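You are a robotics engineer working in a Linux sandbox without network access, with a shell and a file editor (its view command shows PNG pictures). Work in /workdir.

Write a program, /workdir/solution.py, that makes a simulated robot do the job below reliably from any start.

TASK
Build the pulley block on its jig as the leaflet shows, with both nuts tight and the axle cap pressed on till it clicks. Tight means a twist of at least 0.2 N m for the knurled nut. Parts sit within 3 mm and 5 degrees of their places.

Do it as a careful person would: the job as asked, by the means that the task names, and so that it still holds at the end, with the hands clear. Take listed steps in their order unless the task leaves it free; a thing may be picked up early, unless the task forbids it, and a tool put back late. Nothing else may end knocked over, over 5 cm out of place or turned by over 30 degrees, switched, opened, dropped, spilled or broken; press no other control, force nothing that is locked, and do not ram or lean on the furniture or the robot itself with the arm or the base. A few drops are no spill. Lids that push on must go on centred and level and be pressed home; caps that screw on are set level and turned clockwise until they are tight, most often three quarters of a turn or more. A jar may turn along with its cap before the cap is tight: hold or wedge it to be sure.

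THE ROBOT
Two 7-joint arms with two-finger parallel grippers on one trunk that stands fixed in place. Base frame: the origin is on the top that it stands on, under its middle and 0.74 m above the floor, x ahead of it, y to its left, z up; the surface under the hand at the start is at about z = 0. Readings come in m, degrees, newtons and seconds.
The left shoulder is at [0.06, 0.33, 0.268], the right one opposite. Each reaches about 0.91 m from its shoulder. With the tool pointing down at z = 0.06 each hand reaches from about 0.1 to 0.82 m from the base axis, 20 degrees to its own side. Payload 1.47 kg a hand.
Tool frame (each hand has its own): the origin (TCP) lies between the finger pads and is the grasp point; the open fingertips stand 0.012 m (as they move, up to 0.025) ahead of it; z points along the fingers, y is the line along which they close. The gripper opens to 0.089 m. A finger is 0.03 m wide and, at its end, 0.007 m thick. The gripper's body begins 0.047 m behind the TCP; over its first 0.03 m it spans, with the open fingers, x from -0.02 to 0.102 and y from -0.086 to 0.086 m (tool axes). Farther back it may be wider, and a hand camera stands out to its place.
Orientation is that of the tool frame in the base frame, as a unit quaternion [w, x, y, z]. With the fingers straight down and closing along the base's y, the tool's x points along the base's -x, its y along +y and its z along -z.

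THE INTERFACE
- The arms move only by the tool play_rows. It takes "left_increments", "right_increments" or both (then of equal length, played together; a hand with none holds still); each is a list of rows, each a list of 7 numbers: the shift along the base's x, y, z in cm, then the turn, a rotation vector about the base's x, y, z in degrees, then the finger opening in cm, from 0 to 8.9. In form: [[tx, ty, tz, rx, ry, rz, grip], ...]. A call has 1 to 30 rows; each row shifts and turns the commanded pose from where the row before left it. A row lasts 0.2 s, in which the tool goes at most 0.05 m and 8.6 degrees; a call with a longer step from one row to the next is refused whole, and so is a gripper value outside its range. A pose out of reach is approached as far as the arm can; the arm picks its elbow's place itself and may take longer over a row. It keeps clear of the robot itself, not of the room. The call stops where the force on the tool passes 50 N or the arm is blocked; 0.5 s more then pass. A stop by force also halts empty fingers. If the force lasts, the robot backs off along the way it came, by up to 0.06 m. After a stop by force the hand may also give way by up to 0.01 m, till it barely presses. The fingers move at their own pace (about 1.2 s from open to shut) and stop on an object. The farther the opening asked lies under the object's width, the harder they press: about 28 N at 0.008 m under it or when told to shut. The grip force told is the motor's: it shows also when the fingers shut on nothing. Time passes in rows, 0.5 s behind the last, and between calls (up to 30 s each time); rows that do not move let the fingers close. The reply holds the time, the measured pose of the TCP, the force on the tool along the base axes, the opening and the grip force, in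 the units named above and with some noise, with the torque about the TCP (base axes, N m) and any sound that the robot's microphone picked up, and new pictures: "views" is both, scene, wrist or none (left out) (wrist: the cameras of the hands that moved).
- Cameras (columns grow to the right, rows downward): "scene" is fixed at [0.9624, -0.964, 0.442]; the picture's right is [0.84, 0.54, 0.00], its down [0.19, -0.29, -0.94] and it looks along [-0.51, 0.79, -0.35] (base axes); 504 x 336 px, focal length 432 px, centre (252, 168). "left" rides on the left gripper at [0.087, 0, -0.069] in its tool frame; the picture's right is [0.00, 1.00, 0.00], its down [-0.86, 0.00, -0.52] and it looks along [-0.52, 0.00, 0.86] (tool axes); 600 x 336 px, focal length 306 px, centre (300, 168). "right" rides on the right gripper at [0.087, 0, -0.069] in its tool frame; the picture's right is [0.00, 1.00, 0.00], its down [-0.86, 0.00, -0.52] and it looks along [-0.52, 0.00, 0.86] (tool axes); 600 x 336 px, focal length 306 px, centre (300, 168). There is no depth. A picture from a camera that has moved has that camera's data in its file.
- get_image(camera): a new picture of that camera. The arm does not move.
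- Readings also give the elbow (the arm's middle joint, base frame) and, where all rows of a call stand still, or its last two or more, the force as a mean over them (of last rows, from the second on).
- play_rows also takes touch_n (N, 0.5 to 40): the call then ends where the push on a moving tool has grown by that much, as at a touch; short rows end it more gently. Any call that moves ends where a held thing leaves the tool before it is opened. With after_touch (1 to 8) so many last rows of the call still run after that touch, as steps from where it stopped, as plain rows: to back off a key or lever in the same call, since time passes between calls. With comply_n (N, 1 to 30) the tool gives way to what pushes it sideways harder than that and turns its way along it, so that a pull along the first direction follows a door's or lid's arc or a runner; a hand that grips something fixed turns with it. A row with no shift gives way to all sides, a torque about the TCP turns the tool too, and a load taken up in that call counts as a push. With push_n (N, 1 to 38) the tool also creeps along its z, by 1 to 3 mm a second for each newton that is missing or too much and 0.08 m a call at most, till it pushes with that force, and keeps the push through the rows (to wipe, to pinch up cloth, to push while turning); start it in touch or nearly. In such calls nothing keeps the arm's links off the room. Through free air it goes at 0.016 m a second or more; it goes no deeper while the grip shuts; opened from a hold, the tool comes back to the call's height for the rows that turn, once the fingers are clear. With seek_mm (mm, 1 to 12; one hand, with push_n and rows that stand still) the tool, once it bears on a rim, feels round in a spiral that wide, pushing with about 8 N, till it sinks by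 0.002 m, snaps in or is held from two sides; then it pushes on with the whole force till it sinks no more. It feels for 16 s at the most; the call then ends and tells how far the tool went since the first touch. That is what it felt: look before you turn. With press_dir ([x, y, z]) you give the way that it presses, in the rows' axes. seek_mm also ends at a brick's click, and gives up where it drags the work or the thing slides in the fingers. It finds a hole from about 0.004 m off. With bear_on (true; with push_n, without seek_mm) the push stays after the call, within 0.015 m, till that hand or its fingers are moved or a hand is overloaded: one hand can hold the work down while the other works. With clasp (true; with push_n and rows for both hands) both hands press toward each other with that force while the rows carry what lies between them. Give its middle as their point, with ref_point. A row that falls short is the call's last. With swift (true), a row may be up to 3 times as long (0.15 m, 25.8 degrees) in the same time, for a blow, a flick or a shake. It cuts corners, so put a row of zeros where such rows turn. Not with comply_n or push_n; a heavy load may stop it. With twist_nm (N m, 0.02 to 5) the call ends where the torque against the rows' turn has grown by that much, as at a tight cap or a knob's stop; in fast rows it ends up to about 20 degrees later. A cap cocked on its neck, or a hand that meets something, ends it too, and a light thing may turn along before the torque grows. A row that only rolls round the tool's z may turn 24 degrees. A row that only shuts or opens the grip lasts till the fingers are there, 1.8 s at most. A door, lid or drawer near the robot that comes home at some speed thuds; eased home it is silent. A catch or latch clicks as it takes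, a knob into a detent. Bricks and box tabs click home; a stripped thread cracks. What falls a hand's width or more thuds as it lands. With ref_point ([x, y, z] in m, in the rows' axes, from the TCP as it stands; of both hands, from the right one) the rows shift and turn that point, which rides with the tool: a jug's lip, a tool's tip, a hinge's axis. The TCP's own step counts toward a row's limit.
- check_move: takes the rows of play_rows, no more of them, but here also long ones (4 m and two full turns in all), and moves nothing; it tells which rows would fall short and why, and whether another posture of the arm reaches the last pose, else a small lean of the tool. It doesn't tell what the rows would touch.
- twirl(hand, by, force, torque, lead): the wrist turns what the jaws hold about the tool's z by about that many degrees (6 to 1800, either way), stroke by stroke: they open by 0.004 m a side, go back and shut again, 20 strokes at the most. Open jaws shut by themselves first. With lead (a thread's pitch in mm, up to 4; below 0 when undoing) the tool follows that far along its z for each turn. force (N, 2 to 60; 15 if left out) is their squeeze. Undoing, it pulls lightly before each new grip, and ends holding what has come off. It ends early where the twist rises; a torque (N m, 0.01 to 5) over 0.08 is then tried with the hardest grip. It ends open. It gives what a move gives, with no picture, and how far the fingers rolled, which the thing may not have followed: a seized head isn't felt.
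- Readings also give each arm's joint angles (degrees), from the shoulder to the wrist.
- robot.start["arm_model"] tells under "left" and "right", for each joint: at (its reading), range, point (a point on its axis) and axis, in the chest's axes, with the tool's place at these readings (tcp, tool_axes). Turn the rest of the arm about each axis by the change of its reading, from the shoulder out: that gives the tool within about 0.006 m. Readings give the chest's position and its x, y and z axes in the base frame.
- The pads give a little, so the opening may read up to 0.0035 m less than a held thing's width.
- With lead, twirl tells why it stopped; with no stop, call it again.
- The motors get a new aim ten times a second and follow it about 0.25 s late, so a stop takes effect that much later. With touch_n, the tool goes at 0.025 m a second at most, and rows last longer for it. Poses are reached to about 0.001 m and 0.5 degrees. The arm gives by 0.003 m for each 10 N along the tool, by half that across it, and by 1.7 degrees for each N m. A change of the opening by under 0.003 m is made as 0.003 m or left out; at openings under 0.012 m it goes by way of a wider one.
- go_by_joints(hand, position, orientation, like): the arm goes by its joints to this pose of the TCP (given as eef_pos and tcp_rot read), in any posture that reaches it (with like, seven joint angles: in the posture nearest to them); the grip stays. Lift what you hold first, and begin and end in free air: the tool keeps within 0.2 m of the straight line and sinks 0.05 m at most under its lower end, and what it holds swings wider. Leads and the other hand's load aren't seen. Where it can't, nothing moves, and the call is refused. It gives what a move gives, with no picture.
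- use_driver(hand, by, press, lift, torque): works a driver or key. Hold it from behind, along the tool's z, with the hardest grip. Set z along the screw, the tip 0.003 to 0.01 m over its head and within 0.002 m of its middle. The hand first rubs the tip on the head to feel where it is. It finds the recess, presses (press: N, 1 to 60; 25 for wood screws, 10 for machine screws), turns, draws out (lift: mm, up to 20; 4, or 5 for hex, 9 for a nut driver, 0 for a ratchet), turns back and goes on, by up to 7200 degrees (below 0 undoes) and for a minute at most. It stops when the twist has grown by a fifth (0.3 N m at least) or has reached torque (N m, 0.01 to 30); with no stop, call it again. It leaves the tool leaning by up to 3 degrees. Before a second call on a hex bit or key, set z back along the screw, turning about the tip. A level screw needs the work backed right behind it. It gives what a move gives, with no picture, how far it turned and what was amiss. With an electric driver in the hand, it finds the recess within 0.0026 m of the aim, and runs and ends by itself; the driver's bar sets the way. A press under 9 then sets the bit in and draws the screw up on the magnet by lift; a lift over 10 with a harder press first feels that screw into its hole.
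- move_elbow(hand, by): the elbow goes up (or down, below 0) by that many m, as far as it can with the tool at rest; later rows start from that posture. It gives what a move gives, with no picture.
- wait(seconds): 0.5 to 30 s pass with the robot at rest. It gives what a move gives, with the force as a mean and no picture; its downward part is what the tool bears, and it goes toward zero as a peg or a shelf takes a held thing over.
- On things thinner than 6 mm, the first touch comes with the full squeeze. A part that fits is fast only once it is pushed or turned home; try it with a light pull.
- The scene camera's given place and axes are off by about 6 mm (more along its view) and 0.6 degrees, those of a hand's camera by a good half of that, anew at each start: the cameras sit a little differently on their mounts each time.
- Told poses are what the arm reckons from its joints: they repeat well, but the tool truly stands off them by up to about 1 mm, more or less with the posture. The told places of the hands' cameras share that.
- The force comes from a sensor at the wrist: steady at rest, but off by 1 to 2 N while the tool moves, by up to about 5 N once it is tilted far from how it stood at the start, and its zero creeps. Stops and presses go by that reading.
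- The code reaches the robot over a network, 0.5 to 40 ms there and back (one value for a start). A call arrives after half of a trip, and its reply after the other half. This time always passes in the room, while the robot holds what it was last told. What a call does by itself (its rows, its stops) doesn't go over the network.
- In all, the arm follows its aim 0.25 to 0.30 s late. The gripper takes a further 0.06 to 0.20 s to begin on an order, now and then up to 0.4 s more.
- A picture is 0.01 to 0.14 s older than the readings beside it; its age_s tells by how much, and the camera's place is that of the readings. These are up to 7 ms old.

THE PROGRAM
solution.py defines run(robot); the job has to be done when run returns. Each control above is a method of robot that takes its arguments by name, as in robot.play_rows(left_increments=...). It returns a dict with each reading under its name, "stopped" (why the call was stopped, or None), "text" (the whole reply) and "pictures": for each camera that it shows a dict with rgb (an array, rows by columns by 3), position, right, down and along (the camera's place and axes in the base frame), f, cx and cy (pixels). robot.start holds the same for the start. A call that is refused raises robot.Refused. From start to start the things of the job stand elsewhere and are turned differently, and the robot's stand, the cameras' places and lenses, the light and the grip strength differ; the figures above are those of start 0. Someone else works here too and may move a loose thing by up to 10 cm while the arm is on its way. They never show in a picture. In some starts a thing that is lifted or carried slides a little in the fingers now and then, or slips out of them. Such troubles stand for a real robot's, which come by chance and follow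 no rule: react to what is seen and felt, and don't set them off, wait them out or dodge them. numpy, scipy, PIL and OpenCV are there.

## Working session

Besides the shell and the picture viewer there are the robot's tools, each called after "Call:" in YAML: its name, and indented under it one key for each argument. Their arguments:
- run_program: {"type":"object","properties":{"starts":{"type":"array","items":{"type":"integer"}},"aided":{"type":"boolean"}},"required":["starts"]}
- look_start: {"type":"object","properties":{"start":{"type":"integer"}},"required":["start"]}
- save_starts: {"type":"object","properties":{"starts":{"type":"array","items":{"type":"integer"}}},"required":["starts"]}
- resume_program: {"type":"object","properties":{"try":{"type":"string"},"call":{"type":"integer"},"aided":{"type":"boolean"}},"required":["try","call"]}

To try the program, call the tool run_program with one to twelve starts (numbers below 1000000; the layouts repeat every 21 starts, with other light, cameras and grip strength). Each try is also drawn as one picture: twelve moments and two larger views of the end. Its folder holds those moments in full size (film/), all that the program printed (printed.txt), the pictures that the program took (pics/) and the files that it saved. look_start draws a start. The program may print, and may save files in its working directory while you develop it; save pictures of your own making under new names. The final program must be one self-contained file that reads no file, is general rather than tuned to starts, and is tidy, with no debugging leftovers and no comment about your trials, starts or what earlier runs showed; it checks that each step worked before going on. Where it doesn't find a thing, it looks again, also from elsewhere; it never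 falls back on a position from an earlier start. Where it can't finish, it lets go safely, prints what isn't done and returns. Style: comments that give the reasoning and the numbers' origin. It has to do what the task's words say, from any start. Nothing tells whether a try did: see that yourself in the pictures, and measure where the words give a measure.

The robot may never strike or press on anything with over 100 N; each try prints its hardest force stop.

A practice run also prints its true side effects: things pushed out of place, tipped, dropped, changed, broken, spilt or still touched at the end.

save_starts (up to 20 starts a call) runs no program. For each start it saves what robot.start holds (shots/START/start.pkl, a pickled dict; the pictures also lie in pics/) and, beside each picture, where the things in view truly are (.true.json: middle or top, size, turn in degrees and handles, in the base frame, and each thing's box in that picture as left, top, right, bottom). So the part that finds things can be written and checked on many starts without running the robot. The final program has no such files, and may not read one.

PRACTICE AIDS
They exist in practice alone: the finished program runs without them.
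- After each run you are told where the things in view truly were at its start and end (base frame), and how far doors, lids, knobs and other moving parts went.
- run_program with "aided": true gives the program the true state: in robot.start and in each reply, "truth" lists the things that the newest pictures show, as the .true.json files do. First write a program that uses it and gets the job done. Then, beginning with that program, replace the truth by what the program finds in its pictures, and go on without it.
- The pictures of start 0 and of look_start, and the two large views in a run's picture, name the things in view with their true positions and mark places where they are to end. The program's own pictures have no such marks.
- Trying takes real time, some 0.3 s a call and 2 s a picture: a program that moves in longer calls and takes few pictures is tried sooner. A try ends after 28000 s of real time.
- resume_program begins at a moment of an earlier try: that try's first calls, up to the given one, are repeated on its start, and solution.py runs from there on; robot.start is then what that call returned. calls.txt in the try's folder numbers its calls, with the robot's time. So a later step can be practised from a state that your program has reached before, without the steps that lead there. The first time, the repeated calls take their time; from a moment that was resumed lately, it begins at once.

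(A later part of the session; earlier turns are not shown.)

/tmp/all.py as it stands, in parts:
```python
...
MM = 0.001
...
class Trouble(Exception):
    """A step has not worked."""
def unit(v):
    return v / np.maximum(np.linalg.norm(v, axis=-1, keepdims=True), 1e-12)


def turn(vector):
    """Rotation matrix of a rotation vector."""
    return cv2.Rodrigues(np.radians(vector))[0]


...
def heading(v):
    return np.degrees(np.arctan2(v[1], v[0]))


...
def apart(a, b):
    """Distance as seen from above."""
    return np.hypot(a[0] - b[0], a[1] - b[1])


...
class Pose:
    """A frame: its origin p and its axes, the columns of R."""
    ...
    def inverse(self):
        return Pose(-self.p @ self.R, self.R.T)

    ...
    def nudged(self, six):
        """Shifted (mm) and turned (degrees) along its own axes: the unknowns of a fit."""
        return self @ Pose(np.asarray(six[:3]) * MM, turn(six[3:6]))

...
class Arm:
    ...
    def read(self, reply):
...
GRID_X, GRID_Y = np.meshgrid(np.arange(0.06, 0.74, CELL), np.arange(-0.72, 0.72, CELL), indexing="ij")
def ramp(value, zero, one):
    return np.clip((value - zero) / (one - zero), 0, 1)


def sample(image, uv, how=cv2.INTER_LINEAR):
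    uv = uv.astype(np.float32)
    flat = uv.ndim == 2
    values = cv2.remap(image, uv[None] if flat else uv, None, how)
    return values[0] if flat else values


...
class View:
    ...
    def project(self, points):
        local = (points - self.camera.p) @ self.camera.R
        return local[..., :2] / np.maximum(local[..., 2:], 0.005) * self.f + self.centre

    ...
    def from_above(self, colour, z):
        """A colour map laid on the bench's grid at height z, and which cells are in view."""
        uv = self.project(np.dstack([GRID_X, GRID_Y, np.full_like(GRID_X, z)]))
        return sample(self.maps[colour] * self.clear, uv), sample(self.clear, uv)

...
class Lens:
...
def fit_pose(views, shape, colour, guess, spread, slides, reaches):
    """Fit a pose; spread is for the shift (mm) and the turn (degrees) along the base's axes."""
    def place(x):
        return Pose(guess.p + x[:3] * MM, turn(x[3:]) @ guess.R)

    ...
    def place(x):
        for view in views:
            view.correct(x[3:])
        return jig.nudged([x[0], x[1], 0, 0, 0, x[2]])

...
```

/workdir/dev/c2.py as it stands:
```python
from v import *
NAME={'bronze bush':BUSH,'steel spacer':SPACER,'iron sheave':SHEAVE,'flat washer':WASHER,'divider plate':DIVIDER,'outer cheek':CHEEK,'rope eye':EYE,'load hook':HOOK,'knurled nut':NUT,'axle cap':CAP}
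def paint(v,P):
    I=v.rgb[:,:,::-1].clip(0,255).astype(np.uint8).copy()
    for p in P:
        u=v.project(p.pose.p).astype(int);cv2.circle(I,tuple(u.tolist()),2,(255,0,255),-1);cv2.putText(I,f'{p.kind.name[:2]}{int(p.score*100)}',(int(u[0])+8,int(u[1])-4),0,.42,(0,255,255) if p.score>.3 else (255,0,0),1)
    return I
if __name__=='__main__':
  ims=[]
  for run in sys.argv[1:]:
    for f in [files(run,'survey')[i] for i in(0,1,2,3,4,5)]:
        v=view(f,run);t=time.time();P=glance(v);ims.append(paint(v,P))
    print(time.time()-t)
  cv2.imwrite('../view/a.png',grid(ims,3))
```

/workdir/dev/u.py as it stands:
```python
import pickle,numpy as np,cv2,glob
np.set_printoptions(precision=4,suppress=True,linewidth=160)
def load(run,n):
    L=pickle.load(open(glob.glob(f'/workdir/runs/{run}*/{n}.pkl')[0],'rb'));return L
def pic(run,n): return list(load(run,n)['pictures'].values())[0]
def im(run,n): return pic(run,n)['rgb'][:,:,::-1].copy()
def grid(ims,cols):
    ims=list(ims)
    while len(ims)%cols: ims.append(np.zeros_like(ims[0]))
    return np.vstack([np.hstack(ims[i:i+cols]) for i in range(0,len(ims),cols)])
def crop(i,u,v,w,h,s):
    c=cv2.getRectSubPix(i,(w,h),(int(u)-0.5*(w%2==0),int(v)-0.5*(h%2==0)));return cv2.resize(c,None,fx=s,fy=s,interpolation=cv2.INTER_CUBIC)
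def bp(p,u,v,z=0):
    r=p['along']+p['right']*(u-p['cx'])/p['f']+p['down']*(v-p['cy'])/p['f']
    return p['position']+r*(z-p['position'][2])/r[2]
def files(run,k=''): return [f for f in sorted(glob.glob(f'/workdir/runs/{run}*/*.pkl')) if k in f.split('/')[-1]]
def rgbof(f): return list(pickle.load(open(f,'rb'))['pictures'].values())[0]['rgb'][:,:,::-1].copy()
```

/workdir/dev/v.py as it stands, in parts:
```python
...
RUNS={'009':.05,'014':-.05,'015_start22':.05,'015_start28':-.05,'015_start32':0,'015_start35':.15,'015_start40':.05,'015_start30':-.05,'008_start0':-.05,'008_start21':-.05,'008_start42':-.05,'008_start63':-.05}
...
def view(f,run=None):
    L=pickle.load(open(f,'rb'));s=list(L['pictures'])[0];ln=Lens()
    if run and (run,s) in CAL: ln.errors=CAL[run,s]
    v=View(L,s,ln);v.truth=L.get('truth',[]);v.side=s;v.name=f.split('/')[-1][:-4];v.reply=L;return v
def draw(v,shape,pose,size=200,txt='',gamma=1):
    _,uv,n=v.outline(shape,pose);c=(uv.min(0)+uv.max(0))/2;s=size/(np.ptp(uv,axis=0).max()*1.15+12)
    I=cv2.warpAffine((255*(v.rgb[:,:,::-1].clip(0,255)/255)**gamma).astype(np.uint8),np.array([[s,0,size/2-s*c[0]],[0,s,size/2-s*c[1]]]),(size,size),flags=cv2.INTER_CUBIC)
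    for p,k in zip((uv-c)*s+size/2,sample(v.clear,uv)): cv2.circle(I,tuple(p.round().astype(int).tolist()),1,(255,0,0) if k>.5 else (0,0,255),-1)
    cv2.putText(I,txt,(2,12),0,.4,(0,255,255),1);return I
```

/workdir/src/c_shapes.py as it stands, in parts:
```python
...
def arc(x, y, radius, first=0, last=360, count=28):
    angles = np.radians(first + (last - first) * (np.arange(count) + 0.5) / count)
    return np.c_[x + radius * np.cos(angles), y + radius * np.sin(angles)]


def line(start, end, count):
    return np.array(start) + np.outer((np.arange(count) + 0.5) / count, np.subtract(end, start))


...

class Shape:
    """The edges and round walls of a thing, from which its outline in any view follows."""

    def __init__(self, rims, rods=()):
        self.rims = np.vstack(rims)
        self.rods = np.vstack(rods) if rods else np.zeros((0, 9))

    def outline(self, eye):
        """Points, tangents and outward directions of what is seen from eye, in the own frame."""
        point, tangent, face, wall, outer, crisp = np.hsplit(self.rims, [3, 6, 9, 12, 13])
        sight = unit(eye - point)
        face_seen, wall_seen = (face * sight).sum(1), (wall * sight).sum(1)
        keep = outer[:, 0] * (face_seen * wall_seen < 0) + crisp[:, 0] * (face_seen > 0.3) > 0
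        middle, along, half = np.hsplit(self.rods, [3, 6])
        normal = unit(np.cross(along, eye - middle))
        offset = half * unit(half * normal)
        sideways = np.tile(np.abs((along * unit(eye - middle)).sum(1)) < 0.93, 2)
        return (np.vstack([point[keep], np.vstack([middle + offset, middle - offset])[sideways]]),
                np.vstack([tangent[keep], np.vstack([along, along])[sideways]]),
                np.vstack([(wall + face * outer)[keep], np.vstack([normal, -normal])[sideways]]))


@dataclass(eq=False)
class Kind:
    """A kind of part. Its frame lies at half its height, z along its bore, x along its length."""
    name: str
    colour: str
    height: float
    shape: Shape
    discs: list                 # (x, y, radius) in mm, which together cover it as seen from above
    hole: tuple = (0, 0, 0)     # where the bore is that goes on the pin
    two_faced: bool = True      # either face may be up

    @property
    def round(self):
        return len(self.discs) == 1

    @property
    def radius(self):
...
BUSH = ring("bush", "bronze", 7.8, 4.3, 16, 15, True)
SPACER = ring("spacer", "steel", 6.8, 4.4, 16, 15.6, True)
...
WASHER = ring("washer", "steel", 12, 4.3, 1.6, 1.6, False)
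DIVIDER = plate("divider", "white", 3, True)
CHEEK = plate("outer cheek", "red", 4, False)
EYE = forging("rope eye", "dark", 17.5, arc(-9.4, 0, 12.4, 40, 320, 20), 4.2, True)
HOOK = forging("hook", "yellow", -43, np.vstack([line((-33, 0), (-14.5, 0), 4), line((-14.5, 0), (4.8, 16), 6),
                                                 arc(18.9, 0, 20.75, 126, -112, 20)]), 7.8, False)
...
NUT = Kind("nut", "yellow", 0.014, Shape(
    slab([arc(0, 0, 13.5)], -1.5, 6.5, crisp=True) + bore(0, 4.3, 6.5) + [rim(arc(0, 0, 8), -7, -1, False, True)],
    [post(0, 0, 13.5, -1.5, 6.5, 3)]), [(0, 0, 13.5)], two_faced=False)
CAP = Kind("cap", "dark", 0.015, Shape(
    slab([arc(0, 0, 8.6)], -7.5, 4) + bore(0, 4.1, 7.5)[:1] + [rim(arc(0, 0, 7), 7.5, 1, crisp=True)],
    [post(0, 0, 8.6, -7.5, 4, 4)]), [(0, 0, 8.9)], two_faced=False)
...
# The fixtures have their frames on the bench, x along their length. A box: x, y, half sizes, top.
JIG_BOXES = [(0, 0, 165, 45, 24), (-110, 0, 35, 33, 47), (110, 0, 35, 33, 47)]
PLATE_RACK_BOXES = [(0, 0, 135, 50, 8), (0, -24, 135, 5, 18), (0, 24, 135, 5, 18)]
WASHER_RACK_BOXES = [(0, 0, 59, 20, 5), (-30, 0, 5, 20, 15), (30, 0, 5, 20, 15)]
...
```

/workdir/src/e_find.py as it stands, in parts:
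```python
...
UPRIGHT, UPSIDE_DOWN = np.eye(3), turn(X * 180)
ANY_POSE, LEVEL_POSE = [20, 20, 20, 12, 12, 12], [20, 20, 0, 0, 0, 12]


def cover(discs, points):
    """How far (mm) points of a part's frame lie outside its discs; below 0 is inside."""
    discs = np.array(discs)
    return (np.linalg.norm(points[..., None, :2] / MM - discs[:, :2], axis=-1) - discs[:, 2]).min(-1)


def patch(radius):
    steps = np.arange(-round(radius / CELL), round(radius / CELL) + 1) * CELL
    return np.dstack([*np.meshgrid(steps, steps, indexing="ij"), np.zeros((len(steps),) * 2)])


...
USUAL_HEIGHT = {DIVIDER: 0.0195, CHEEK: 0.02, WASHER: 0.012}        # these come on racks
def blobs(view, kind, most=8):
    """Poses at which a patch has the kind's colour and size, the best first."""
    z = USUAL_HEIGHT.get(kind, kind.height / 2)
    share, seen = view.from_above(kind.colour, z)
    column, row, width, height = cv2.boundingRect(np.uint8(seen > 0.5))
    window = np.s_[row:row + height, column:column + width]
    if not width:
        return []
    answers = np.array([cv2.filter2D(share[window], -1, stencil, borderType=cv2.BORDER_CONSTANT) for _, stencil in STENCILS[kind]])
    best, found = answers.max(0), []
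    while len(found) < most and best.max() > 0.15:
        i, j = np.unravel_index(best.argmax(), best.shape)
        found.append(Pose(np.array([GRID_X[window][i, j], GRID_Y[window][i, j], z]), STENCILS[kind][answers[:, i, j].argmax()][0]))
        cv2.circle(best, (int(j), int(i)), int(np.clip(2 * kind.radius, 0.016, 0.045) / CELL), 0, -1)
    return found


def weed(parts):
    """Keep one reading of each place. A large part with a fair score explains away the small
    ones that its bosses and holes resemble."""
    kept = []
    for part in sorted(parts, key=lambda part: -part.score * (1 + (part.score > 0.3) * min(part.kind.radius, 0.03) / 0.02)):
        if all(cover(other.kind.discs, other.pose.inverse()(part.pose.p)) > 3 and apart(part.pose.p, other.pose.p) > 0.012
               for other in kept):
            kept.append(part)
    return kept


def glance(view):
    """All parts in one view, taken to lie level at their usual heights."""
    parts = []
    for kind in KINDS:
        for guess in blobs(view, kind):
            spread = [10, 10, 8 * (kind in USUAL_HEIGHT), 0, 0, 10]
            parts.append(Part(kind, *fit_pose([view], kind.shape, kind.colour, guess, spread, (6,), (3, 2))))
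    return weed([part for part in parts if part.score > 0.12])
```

View /workdir/view/a.png

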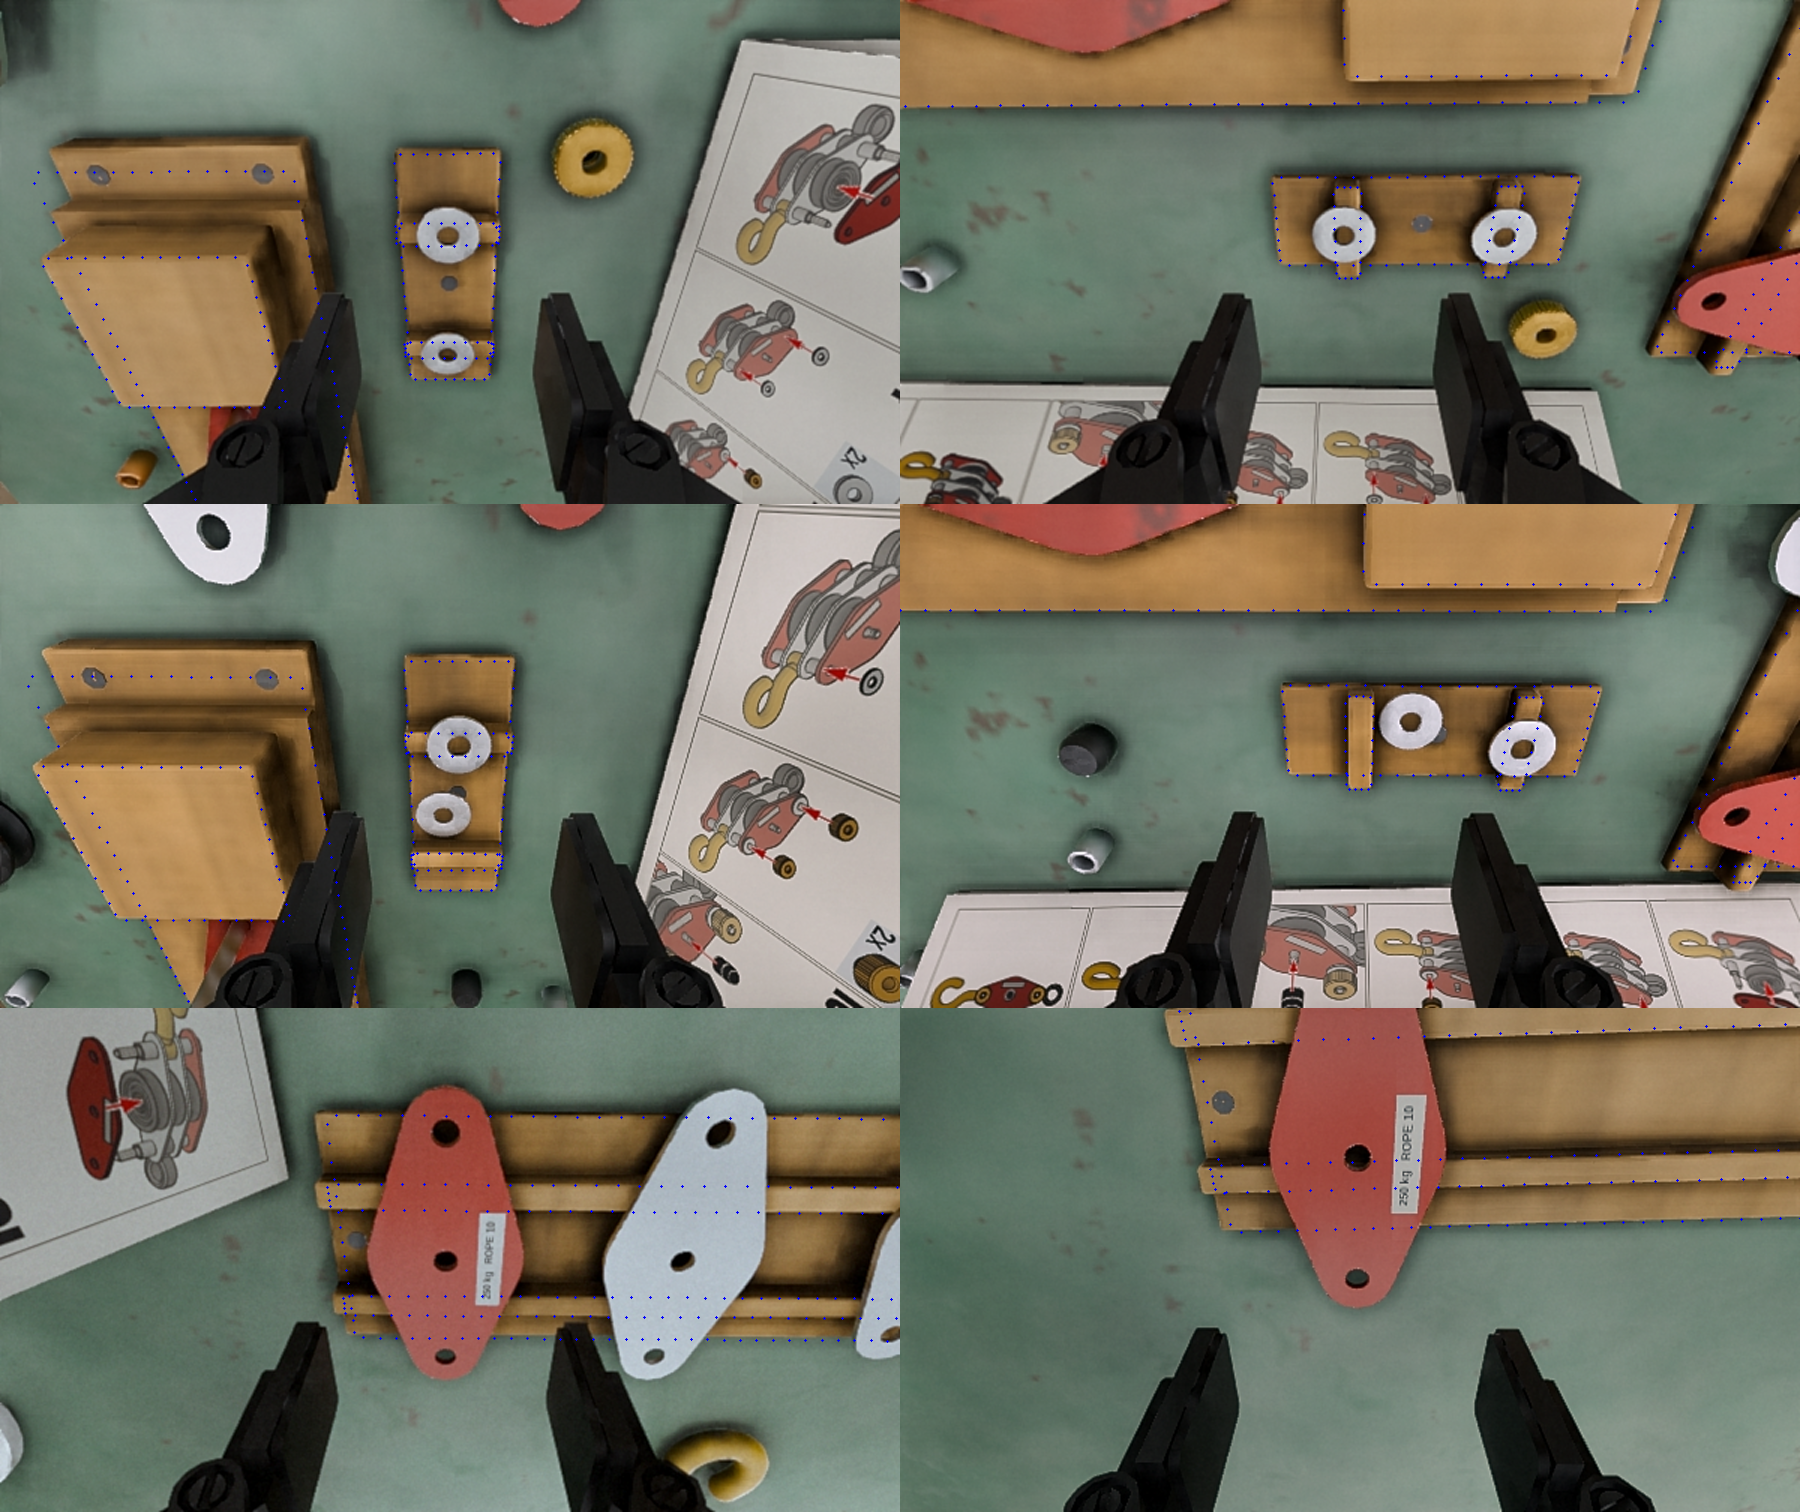

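```bash
cd /workdir && python - <<'E'
s=open('src/c_shapes.py').read()
s=s.replace('JIG_BOXES = [(0, 0, 165, 45, 24), (-110, 0, 35, 33, 47), (110, 0, 35, 33, 47)]','JIG_BOXES = [(0, 0, 170, 45, 12), (0, 0, 150, 45, 24), (-110, -4, 36, 37, 47), (110, -4, 36, 37, 47)]')
s=s.replace('[(0, 0, 135, 50, 8), (0, -24, 135, 5, 18), (0, 24, 135, 5, 18)]','[(0, 0, 140, 50, 6), (0, -24, 140, 5, 18), (0, 24, 140, 5, 18)]')
old=s[s.index('@dataclass(eq=False)\nclass Part'):]
s=s.replace(old,'''@dataclass(eq=False)
class Part:
    kind: Kind
    pose: Pose
    score: float = 0.0

    def points(self):
        """Points all over its two faces."""
        face = np.vstack([arc(x, y, r * share, count=int(2 * r * share + 4))
                          for (x, y, r), share in product(self.kind.discs, (0.5, 1))]) * MM
        return self.pose(np.vstack([np.c_[face, np.full(len(face), up * self.kind.height / 2)] for up in (-1, 1)]))

    def contains(self, point):
        local = self.pose.inverse()(point)
        return cover(self.kind.discs, local) < 1 and abs(local[2]) < self.kind.height / 2 + 0.0003
''')
s=s.replace('''class Shape:''','''def cover(discs, points):
    """How far (mm) points of a part's frame lie outside its discs; below 0 is inside."""
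    discs = np.array(discs)
    return (np.linalg.norm(points[..., None, :2] / MM - discs[:, :2], axis=-1) - discs[:, 2]).min(-1)


class Shape:''')
open('src/c_shapes.py','w').write(s)

s=open('src/e_find.py').read()
old=s[s.index('def cover('):s.index('def patch(')];s=s.replace(old,'')
s=s.replace('''ANY_POSE, LEVEL_POSE = [20, 20, 20, 12, 12, 12], [20, 20, 0, 0, 0, 12]
''','''# A true part scores 0.4 to 0.9, as shine and shade hide some of its edges; chance edges score less.
FAIR_SCORE = 0.32
''')
s=s.replace('''    share, seen = view.from_above(kind.colour, z)
''','''    share, seen = view.from_above(kind.colour, kind.height if kind is SPACER else z)     # its wall mirrors the bench
''')
s=s[:s.index('def weed(')]+'''def weed(parts):
    """Keep one reading of each place. A large part explains away the small ones that its
    bosses and holes resemble."""
    kept = []
    for part in sorted(parts, key=lambda part: -part.score * (1 + min(part.kind.radius, 0.03) / 0.02)):
        if part.score > FAIR_SCORE and all(cover(other.kind.discs, other.pose.inverse()(part.pose.p)) > 2
                                           and apart(part.pose.p, other.pose.p) > 0.012 for other in kept):
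            kept.append(part)
    return kept


def match(views, kind, guess, spread, slides=()):
    """Fit a part. The ends of a long one may be far off, as its turn is only guessed to 8 degrees."""
    reaches = (10, 6, 4) * (kind.radius > 0.04 and bool(slides)) + (3, 2, 1.5)
    return Part(kind, *fit_pose(views, kind.shape, kind.colour, guess, spread, slides, reaches))


def glance(view):
    """All parts in one view, taken to lie level at their usual heights."""
    return weed([match([view], kind, guess, [10, 10, 8 * (kind in USUAL_HEIGHT), 0, 0, 10], (6,))
                 for kind in KINDS for guess in blobs(view, kind)])


def crossing(views, points):
    """Where the cameras' sight lines through these points meet, and by how much they miss."""
    across = [np.eye(3) - np.outer(*[unit(point - view.camera.p)] * 2) for view, point in zip(views, points)]
    middle = np.linalg.lstsq(sum(across), sum(a @ point for a, point in zip(across, points)), rcond=None)[0]
    return middle, np.linalg.norm(across[0] @ (middle - points[0]))


def identify(views, kind, guess):
    """How a part lies near this guess: level, leaning, or on its side as after a fall.
    Level is the likeliest by far, so another reading has to be clearly better."""
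    faces = [guess.R] if kind.two_faced or not kind.round else [guess.R, guess.R @ UPSIDE_DOWN]
    readings = [(match(views, kind, Pose(guess.p, face), [15, 15, 15, 0, 0, 10 * (not kind.round)], (14, 5)), credit)
                for face, credit in zip(faces, (0.08, 0.04))]
    if readings[0][0].score < 0.62:
        leans = [(0, 0), *product((25,), range(0, 360, 60))]
        if kind.round and kind is not WASHER:
            leans += product((90,), range(0, 180 if kind.two_faced else 360, 30))
        for lean, toward in leans:
            axes = turn(turn(Z * toward) @ X * lean) @ guess.R
            readings.append((match(views, kind, Pose(guess.p, axes), [15] * 6, (14, 5)), 0))
    return max(readings, key=lambda reading: reading[0].score + reading[1])[0]


def examine(views, kind, near, within):
    """The parts of one kind that two views agree on, at any height and lying in any way."""
    parts = []
    for first, second in product(*[blobs(view, kind) for view in views]):
        point, miss = crossing(views, [first.p, second.p])
        if miss < 0.003 + kind.radius / 10 and -0.012 < point[2] < 0.12 and apart(point, near) < within:
            parts.append(identify(views, kind, Pose(point, second.R)))
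    return weed([part for part in parts if part.points()[:, 2].min() > -0.004])


def read_label(views, cheek):
    """The outer cheek's outline is the same turned by half; its label belongs on its -y side."""
    def whiteness(y):
        strip = cheek.pose(line((-15, y, 2), (15, y, 2), 20) * MM)
        return sum(sample(view.maps["white"] - view.maps["red"], view.project(strip)).mean() for view in views)

    if whiteness(18) > whiteness(-18) + 0.5:
        cheek.pose = cheek.pose.nudged([0, 0, 0, 0, 0, 180])


def bare_bench(views):
    """A map of where any of the views shows the bench itself."""
    return np.max([view.from_above("bench", 0)[0] for view in views], axis=0)


def locate(bare, half_x, half_y, facing):
    """Where a rectangle of these half sizes (mm) covers the bench, its x axis near facing."""
    cells = patch(np.hypot(half_x, half_y) * MM + 0.016)

    def best_place(yaw):
        outside = (np.abs(cells @ turn(Z * yaw))[..., :2] / MM - [half_x, half_y]).max(-1)
        core = ramp(outside, 1, -1)
        band = (outside < 12) - core
        answer = cv2.filter2D(bare, -1, np.float32(band / band.sum() - core / core.sum()), borderType=cv2.BORDER_CONSTANT)
        return answer.max(), yaw, answer.argmax()

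    rough = max(map(best_place, range(facing - 90, facing + 90, 10)))[1]
    contrast, yaw, cell = max(map(best_place, range(rough - 6, rough + 7)))
    if contrast < 0.3:
        raise Trouble("the jig, its racks and the leaflet were not all found")
    return Pose(np.array([GRID_X.flat[cell], GRID_Y.flat[cell], 0]), turn(Z * yaw))
'''
open('src/e_find.py','w').write(s)
E
cd dev && cat > c6.py <<'E'
from v import *
from c2 import NAME
K=dict(hook=HOOK,eye=EYE,nut=NUT,cap=CAP,bush=BUSH,spacer=SPACER,washer=WASHER,outer=CHEEK,divider=DIVIDER)
for name,k in K.items():
    o=[];t0=time.time()
    for run in RUNS:
        if run[:2]=='00':continue
        F=[f for f in files(run,name) if 'look' in f]
        for a,b in zip(F[::2],F[1::2]):
            V=[view(a,run),view(b,run)];P=examine(V,k,V[1].tool.p,.035)
            T=min([t for t in V[1].truth if NAME.get(t['name']) is k],key=lambda t:apart(t['centre'],V[1].tool.p),default=None)
            if not P:o.append('NONE'+a[-28:-9]);continue
            p=P[0];e=np.linalg.norm(p.pose.p-T['centre'])*1e3 if T else -1
            o.append(f"{p.score*100:.0f}/e{e:.1f}"+(f"/t{p.pose.tilt:.0f}:{T and T['tilt']}" if p.pose.tilt>1 or T and T['tilt']>2 else '')+'+'*(len(P)-1))
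    print(name,round((time.time()-t0)/len(o),1),*o)
for run,jy in RUNS.items():
    V=[view(f,run) for f in files(run,'survey')]
    if len(V)<8:continue
    t=time.time();b=bare_bench(V);o=[]
    for h,f in(((170,45),90),((140,50),0),((59,20),90),((98,208),0)):
        P=locate(b,*h,f);o+=[(P.p-[0,jy*(h[0]!=98),0])[:2],round(heading(P.R[:,0]))]
    print(run,*o,round(time.time()-t,1))
E
python c6.py
```

```text
hook 1.0 73/e1.1 74/e0.4 76/e0.6 72/e1.1 77/e0.8Traceback (most recent call last):
  File "/workdir/dev/c6.py", line 10, in <module>
    V=[view(a,run),view(b,run)];P=examine(V,k,V[1].tool.p,.035)
                                  ~~~~~~~^^^^^^^^^^^^^^^^^^^^^^
  File "/tmp/all.py", line 655, in examine
    parts.append(identify(views, kind, Pose(point, second.R)))
                 ~~~~~~~~^^^^^^^^^^^^^^^^^^^^^^^^^^^^^^^^^^^^
  File "/tmp/all.py", line 637, in identify
    readings = [(match(views, kind, Pose(guess.p, face), [15, 15, 15, 0, 0, 10 * (not kind.round)], (14, 5)), credit)
                 ~~~~~^^^^^^^^^^^^^^^^^^^^^^^^^^^^^^^^^^^^^^^^^^^^^^^^^^^^^^^^^^^^^^^^^^^^^^^^^^^^^^^^^^^^^^
  File "/tmp/all.py", line 616, in match
    reaches = (10, 6, 4) * (kind.radius > 0.04 and bool(slides)) + (3, 2, 1.5)
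              ~~~~~~~~~~~^~~~~~~~~~~~~~~~~~~~~~~~~~~~~~~~~~~~~~~
TypeError: can't multiply sequence by non-int of type 'numpy.bool'
```

```bash
cd /workdir && sed -i 's/    reaches = (10, 6, 4) \* (kind.radius > 0.04 and bool(slides)) + (3, 2, 1.5)/    reaches = (10, 6, 4, 2, 1.5) if kind.radius > 0.04 and slides else (3, 2, 1.5)/' src/e_find.py && cd dev && python c6.py
```

```text
hook 0.9 73/e1.0 74/e0.4 77/e0.7 72/e1.1 77/e0.8
eye 0.4 52/e1.0 48/e0.3 52/e0.3
nut 0.1 67/e-1.0
cap 0.5 63/e-1.0/t4:None NONE14_start84/042_cap1 36/e-1.0/t180:None
bush 0.2 61/e0.7 51/e0.7/t92:90 63/e1.1/t9:180 59/e1.4 68/e1.7/t9:0 63/e0.9 67/e0.9 67/e1.0 70/e1.7/t88:90 63/e0.7 67/e1.7 64/e1.4 57/e1.4/t0:180 63/e0.9 62/e1.0/t0:180 65/e0.9 65/e0.4
spacer 0.2 66/e0.5 NONEstart84/032_spacer1 NONEstart84/036_spacer2 73/e1.1 69/e0.8 70/e0.1 72/e0.7 65/e0.8 69/e0.5 71/e0.6 72/e0.5 64/e1.0 66/e1.3 68/e0.9 39/e2.0/t90:90 67/e1.0 66/e1.0 69/e0.4 68/e0.6 67/e1.2 58/e0.8/t0:180
washer 0.2 76/e0.8 88/e0.6 NONE_start28/018_washer 85/e46.7/t0:27 90/e0.2 90/e61.5 90/e0.3 88/e41.7 90/e0.3 86/e44.0
outer 0.5 83/e0.3 85/e0.2 86/e0.7 86/e0.6 87/e0.4
divider 0.5 90/e0.7 89/e0.6 88/e1.0 90/e0.4 91/e0.7
009 [ 0.23 -0.02] 94 [ 0.444 -0.268] 1 [ 0.382 -0.104] 89 [ 0.18  -0.012] 4 2.5
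014 [0.48 0.  ] 90 [ 0.478 -0.032] -90 [ 0.382 -0.106] 89 [ 0.458 -0.026] -8 2.0
015_start22 [0.48 0.  ] 90 [ 0.444 -0.27 ] 0 [ 0.382 -0.104] 89 [0.178 0.01 ] 5 2.1
015_start28 [0.48 0.  ] 90 [0.478 0.03 ] -90 [ 0.382 -0.106] 91 [ 0.196 -0.022] 2 2.1
015_start32 [ 0.478 -0.002] 90 [ 0.476 -0.032] -90 [ 0.382 -0.106] 89 [0.19 0.01] -1 2.1
015_start35 [ 0.48  -0.002] 90 [ 0.444 -0.274] -1 [ 0.382 -0.108] 91 [0.186 0.066] -4 2.3
015_start40 [ 0.48  -0.002] 90 [ 0.478 -0.032] -90 [ 0.382 -0.106] 89 [ 0.198 -0.03 ] 1 2.0
015_start30 [0.48 0.  ] 90 [0.478 0.03 ] -90 [ 0.382 -0.106] 91 [0.172 0.012] 2 2.3
```

```bash
cd /workdir/dev && cat > t.py <<'E'
from v import *
ims=[]
for run,key,i,k in(('014','cap1_look',0,CAP),('014','cap2_look',0,CAP),('015_start28','washer_look',0,WASHER),('015_start32','spacer_fell',4,SPACER),('015_start32','spacer_fell',2,SPACER)):
    V=[view(f,run) for f in files(run,key)[i:i+2]]
    B=[min(blobs(v,k),key=lambda b:apart(b.p,V[1].tool.p)) for v in V];p,m=crossing(V,[b.p for b in B]);P=identify(V,k,Pose(p,np.eye(3)))
    print(key,p,m,P.score,P.pose.p,P.pose.tilt,P.points()[:,2].min())
    for v in V:
        ims.append(draw(v,k.shape,P.pose,240,gamma=.6));v.rgb=np.dstack([v.maps[k.colour]]*3)*255;ims.append(draw(v,k.shape,P.pose,240))
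cv2.imwrite('../view/a.png',grid(ims,8))
E
python t.py
```

```text
cap1_look [0.426 0.537 0.002] 0.0011060780031904628 0.3088252987244505 [0.422 0.536 0.01 ] 0.0 0.002627520765540594
cap2_look [0.426 0.539 0.008] 0.000998136864774954 0.35518402142152317 [0.43  0.54  0.014] 180.0 0.006868286896878013
washer_look [ 0.38  -0.195  0.089] 0.0020685660621594607 0.08453921960811298 [ 0.381 -0.193  0.084] 0.0 0.08276706388982015Traceback (most recent call last):
  File "/workdir/dev/t.py", line 5, in <module>
    B=[min(blobs(v,k),key=lambda b:apart(b.p,V[1].tool.p)) for v in V];p,m=crossing(V,[b.p for b in B]);P=identify(V,k,Pose(p,np.eye(3)))
                                                                           ~~~~~~~~^^^^^^^^^^^^^^^^^^^^
  File "/tmp/all.py", line 629, in crossing
    middle = np.linalg.lstsq(sum(across), sum(a @ point for a, point in zip(across, points)), rcond=None)[0]
             ~~~~~~~~~~~~~~~^^^^^^^^^^^^^^^^^^^^^^^^^^^^^^^^^^^^^^^^^^^^^^^^^^^^^^^^^^^^^^^^^^^^^^^^^^^^^
    _assert_2d(a, b)
    ~~~~~~~~~~^^^^^^
    raise LinAlgError('%d-dimensional array given. Array must be '
            'two-dimensional' % a.ndim)
numpy.linalg.LinAlgError: 0-dimensional array given. Array must be two-dimensional
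```

View /workdir/view/a.png

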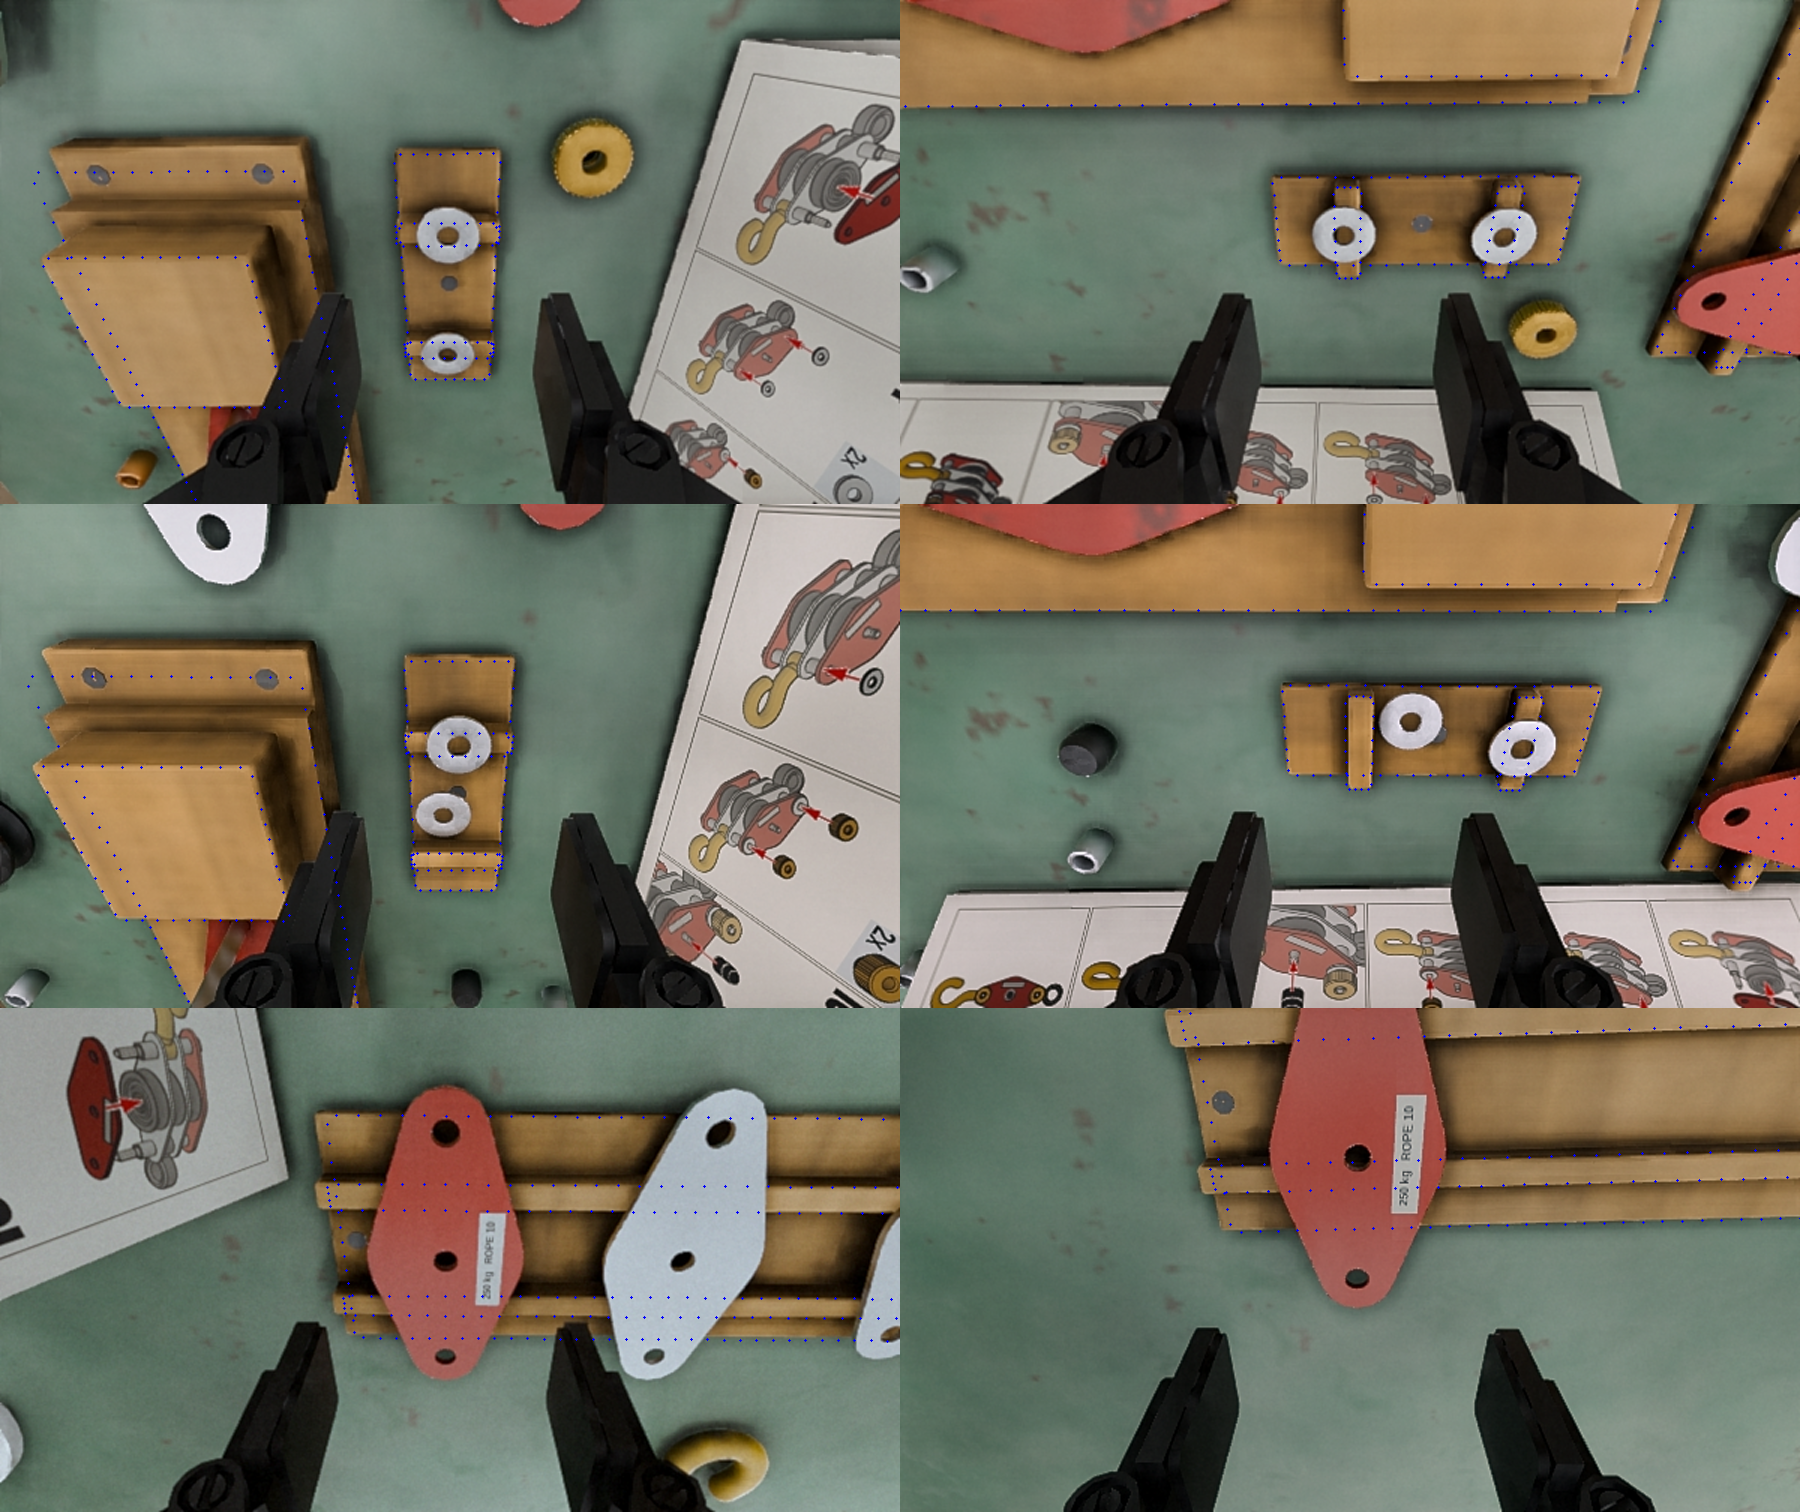

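```bash
cd /workdir/dev && sed -i "s/'spacer_fell',4/'spacer_fell',0/" t.py && python t.py
```

```text
cap1_look [0.426 0.537 0.002] 0.0011060780031904628 0.3088252987244505 [0.422 0.536 0.01 ] 0.0 0.002627520765540594
cap2_look [0.426 0.539 0.008] 0.000998136864774954 0.35518402142152317 [0.43  0.54  0.014] 180.0 0.006868286896878013
washer_look [ 0.38  -0.195  0.089] 0.0020685660621594607 0.08453921960811298 [ 0.381 -0.193  0.084] 0.0 0.08276706388982015
spacer_fell [0.384 0.354 0.008] 4.0618745984235666e-16 0.6630793790779759 [0.384 0.354 0.008] 0.0 -0.00020907371574637942
spacer_fell [0.641 0.412 0.002] 3.8945168661002156e-06 0.38993658272727083 [0.641 0.414 0.009] 89.83692925985885 0.0022254399688272615
```

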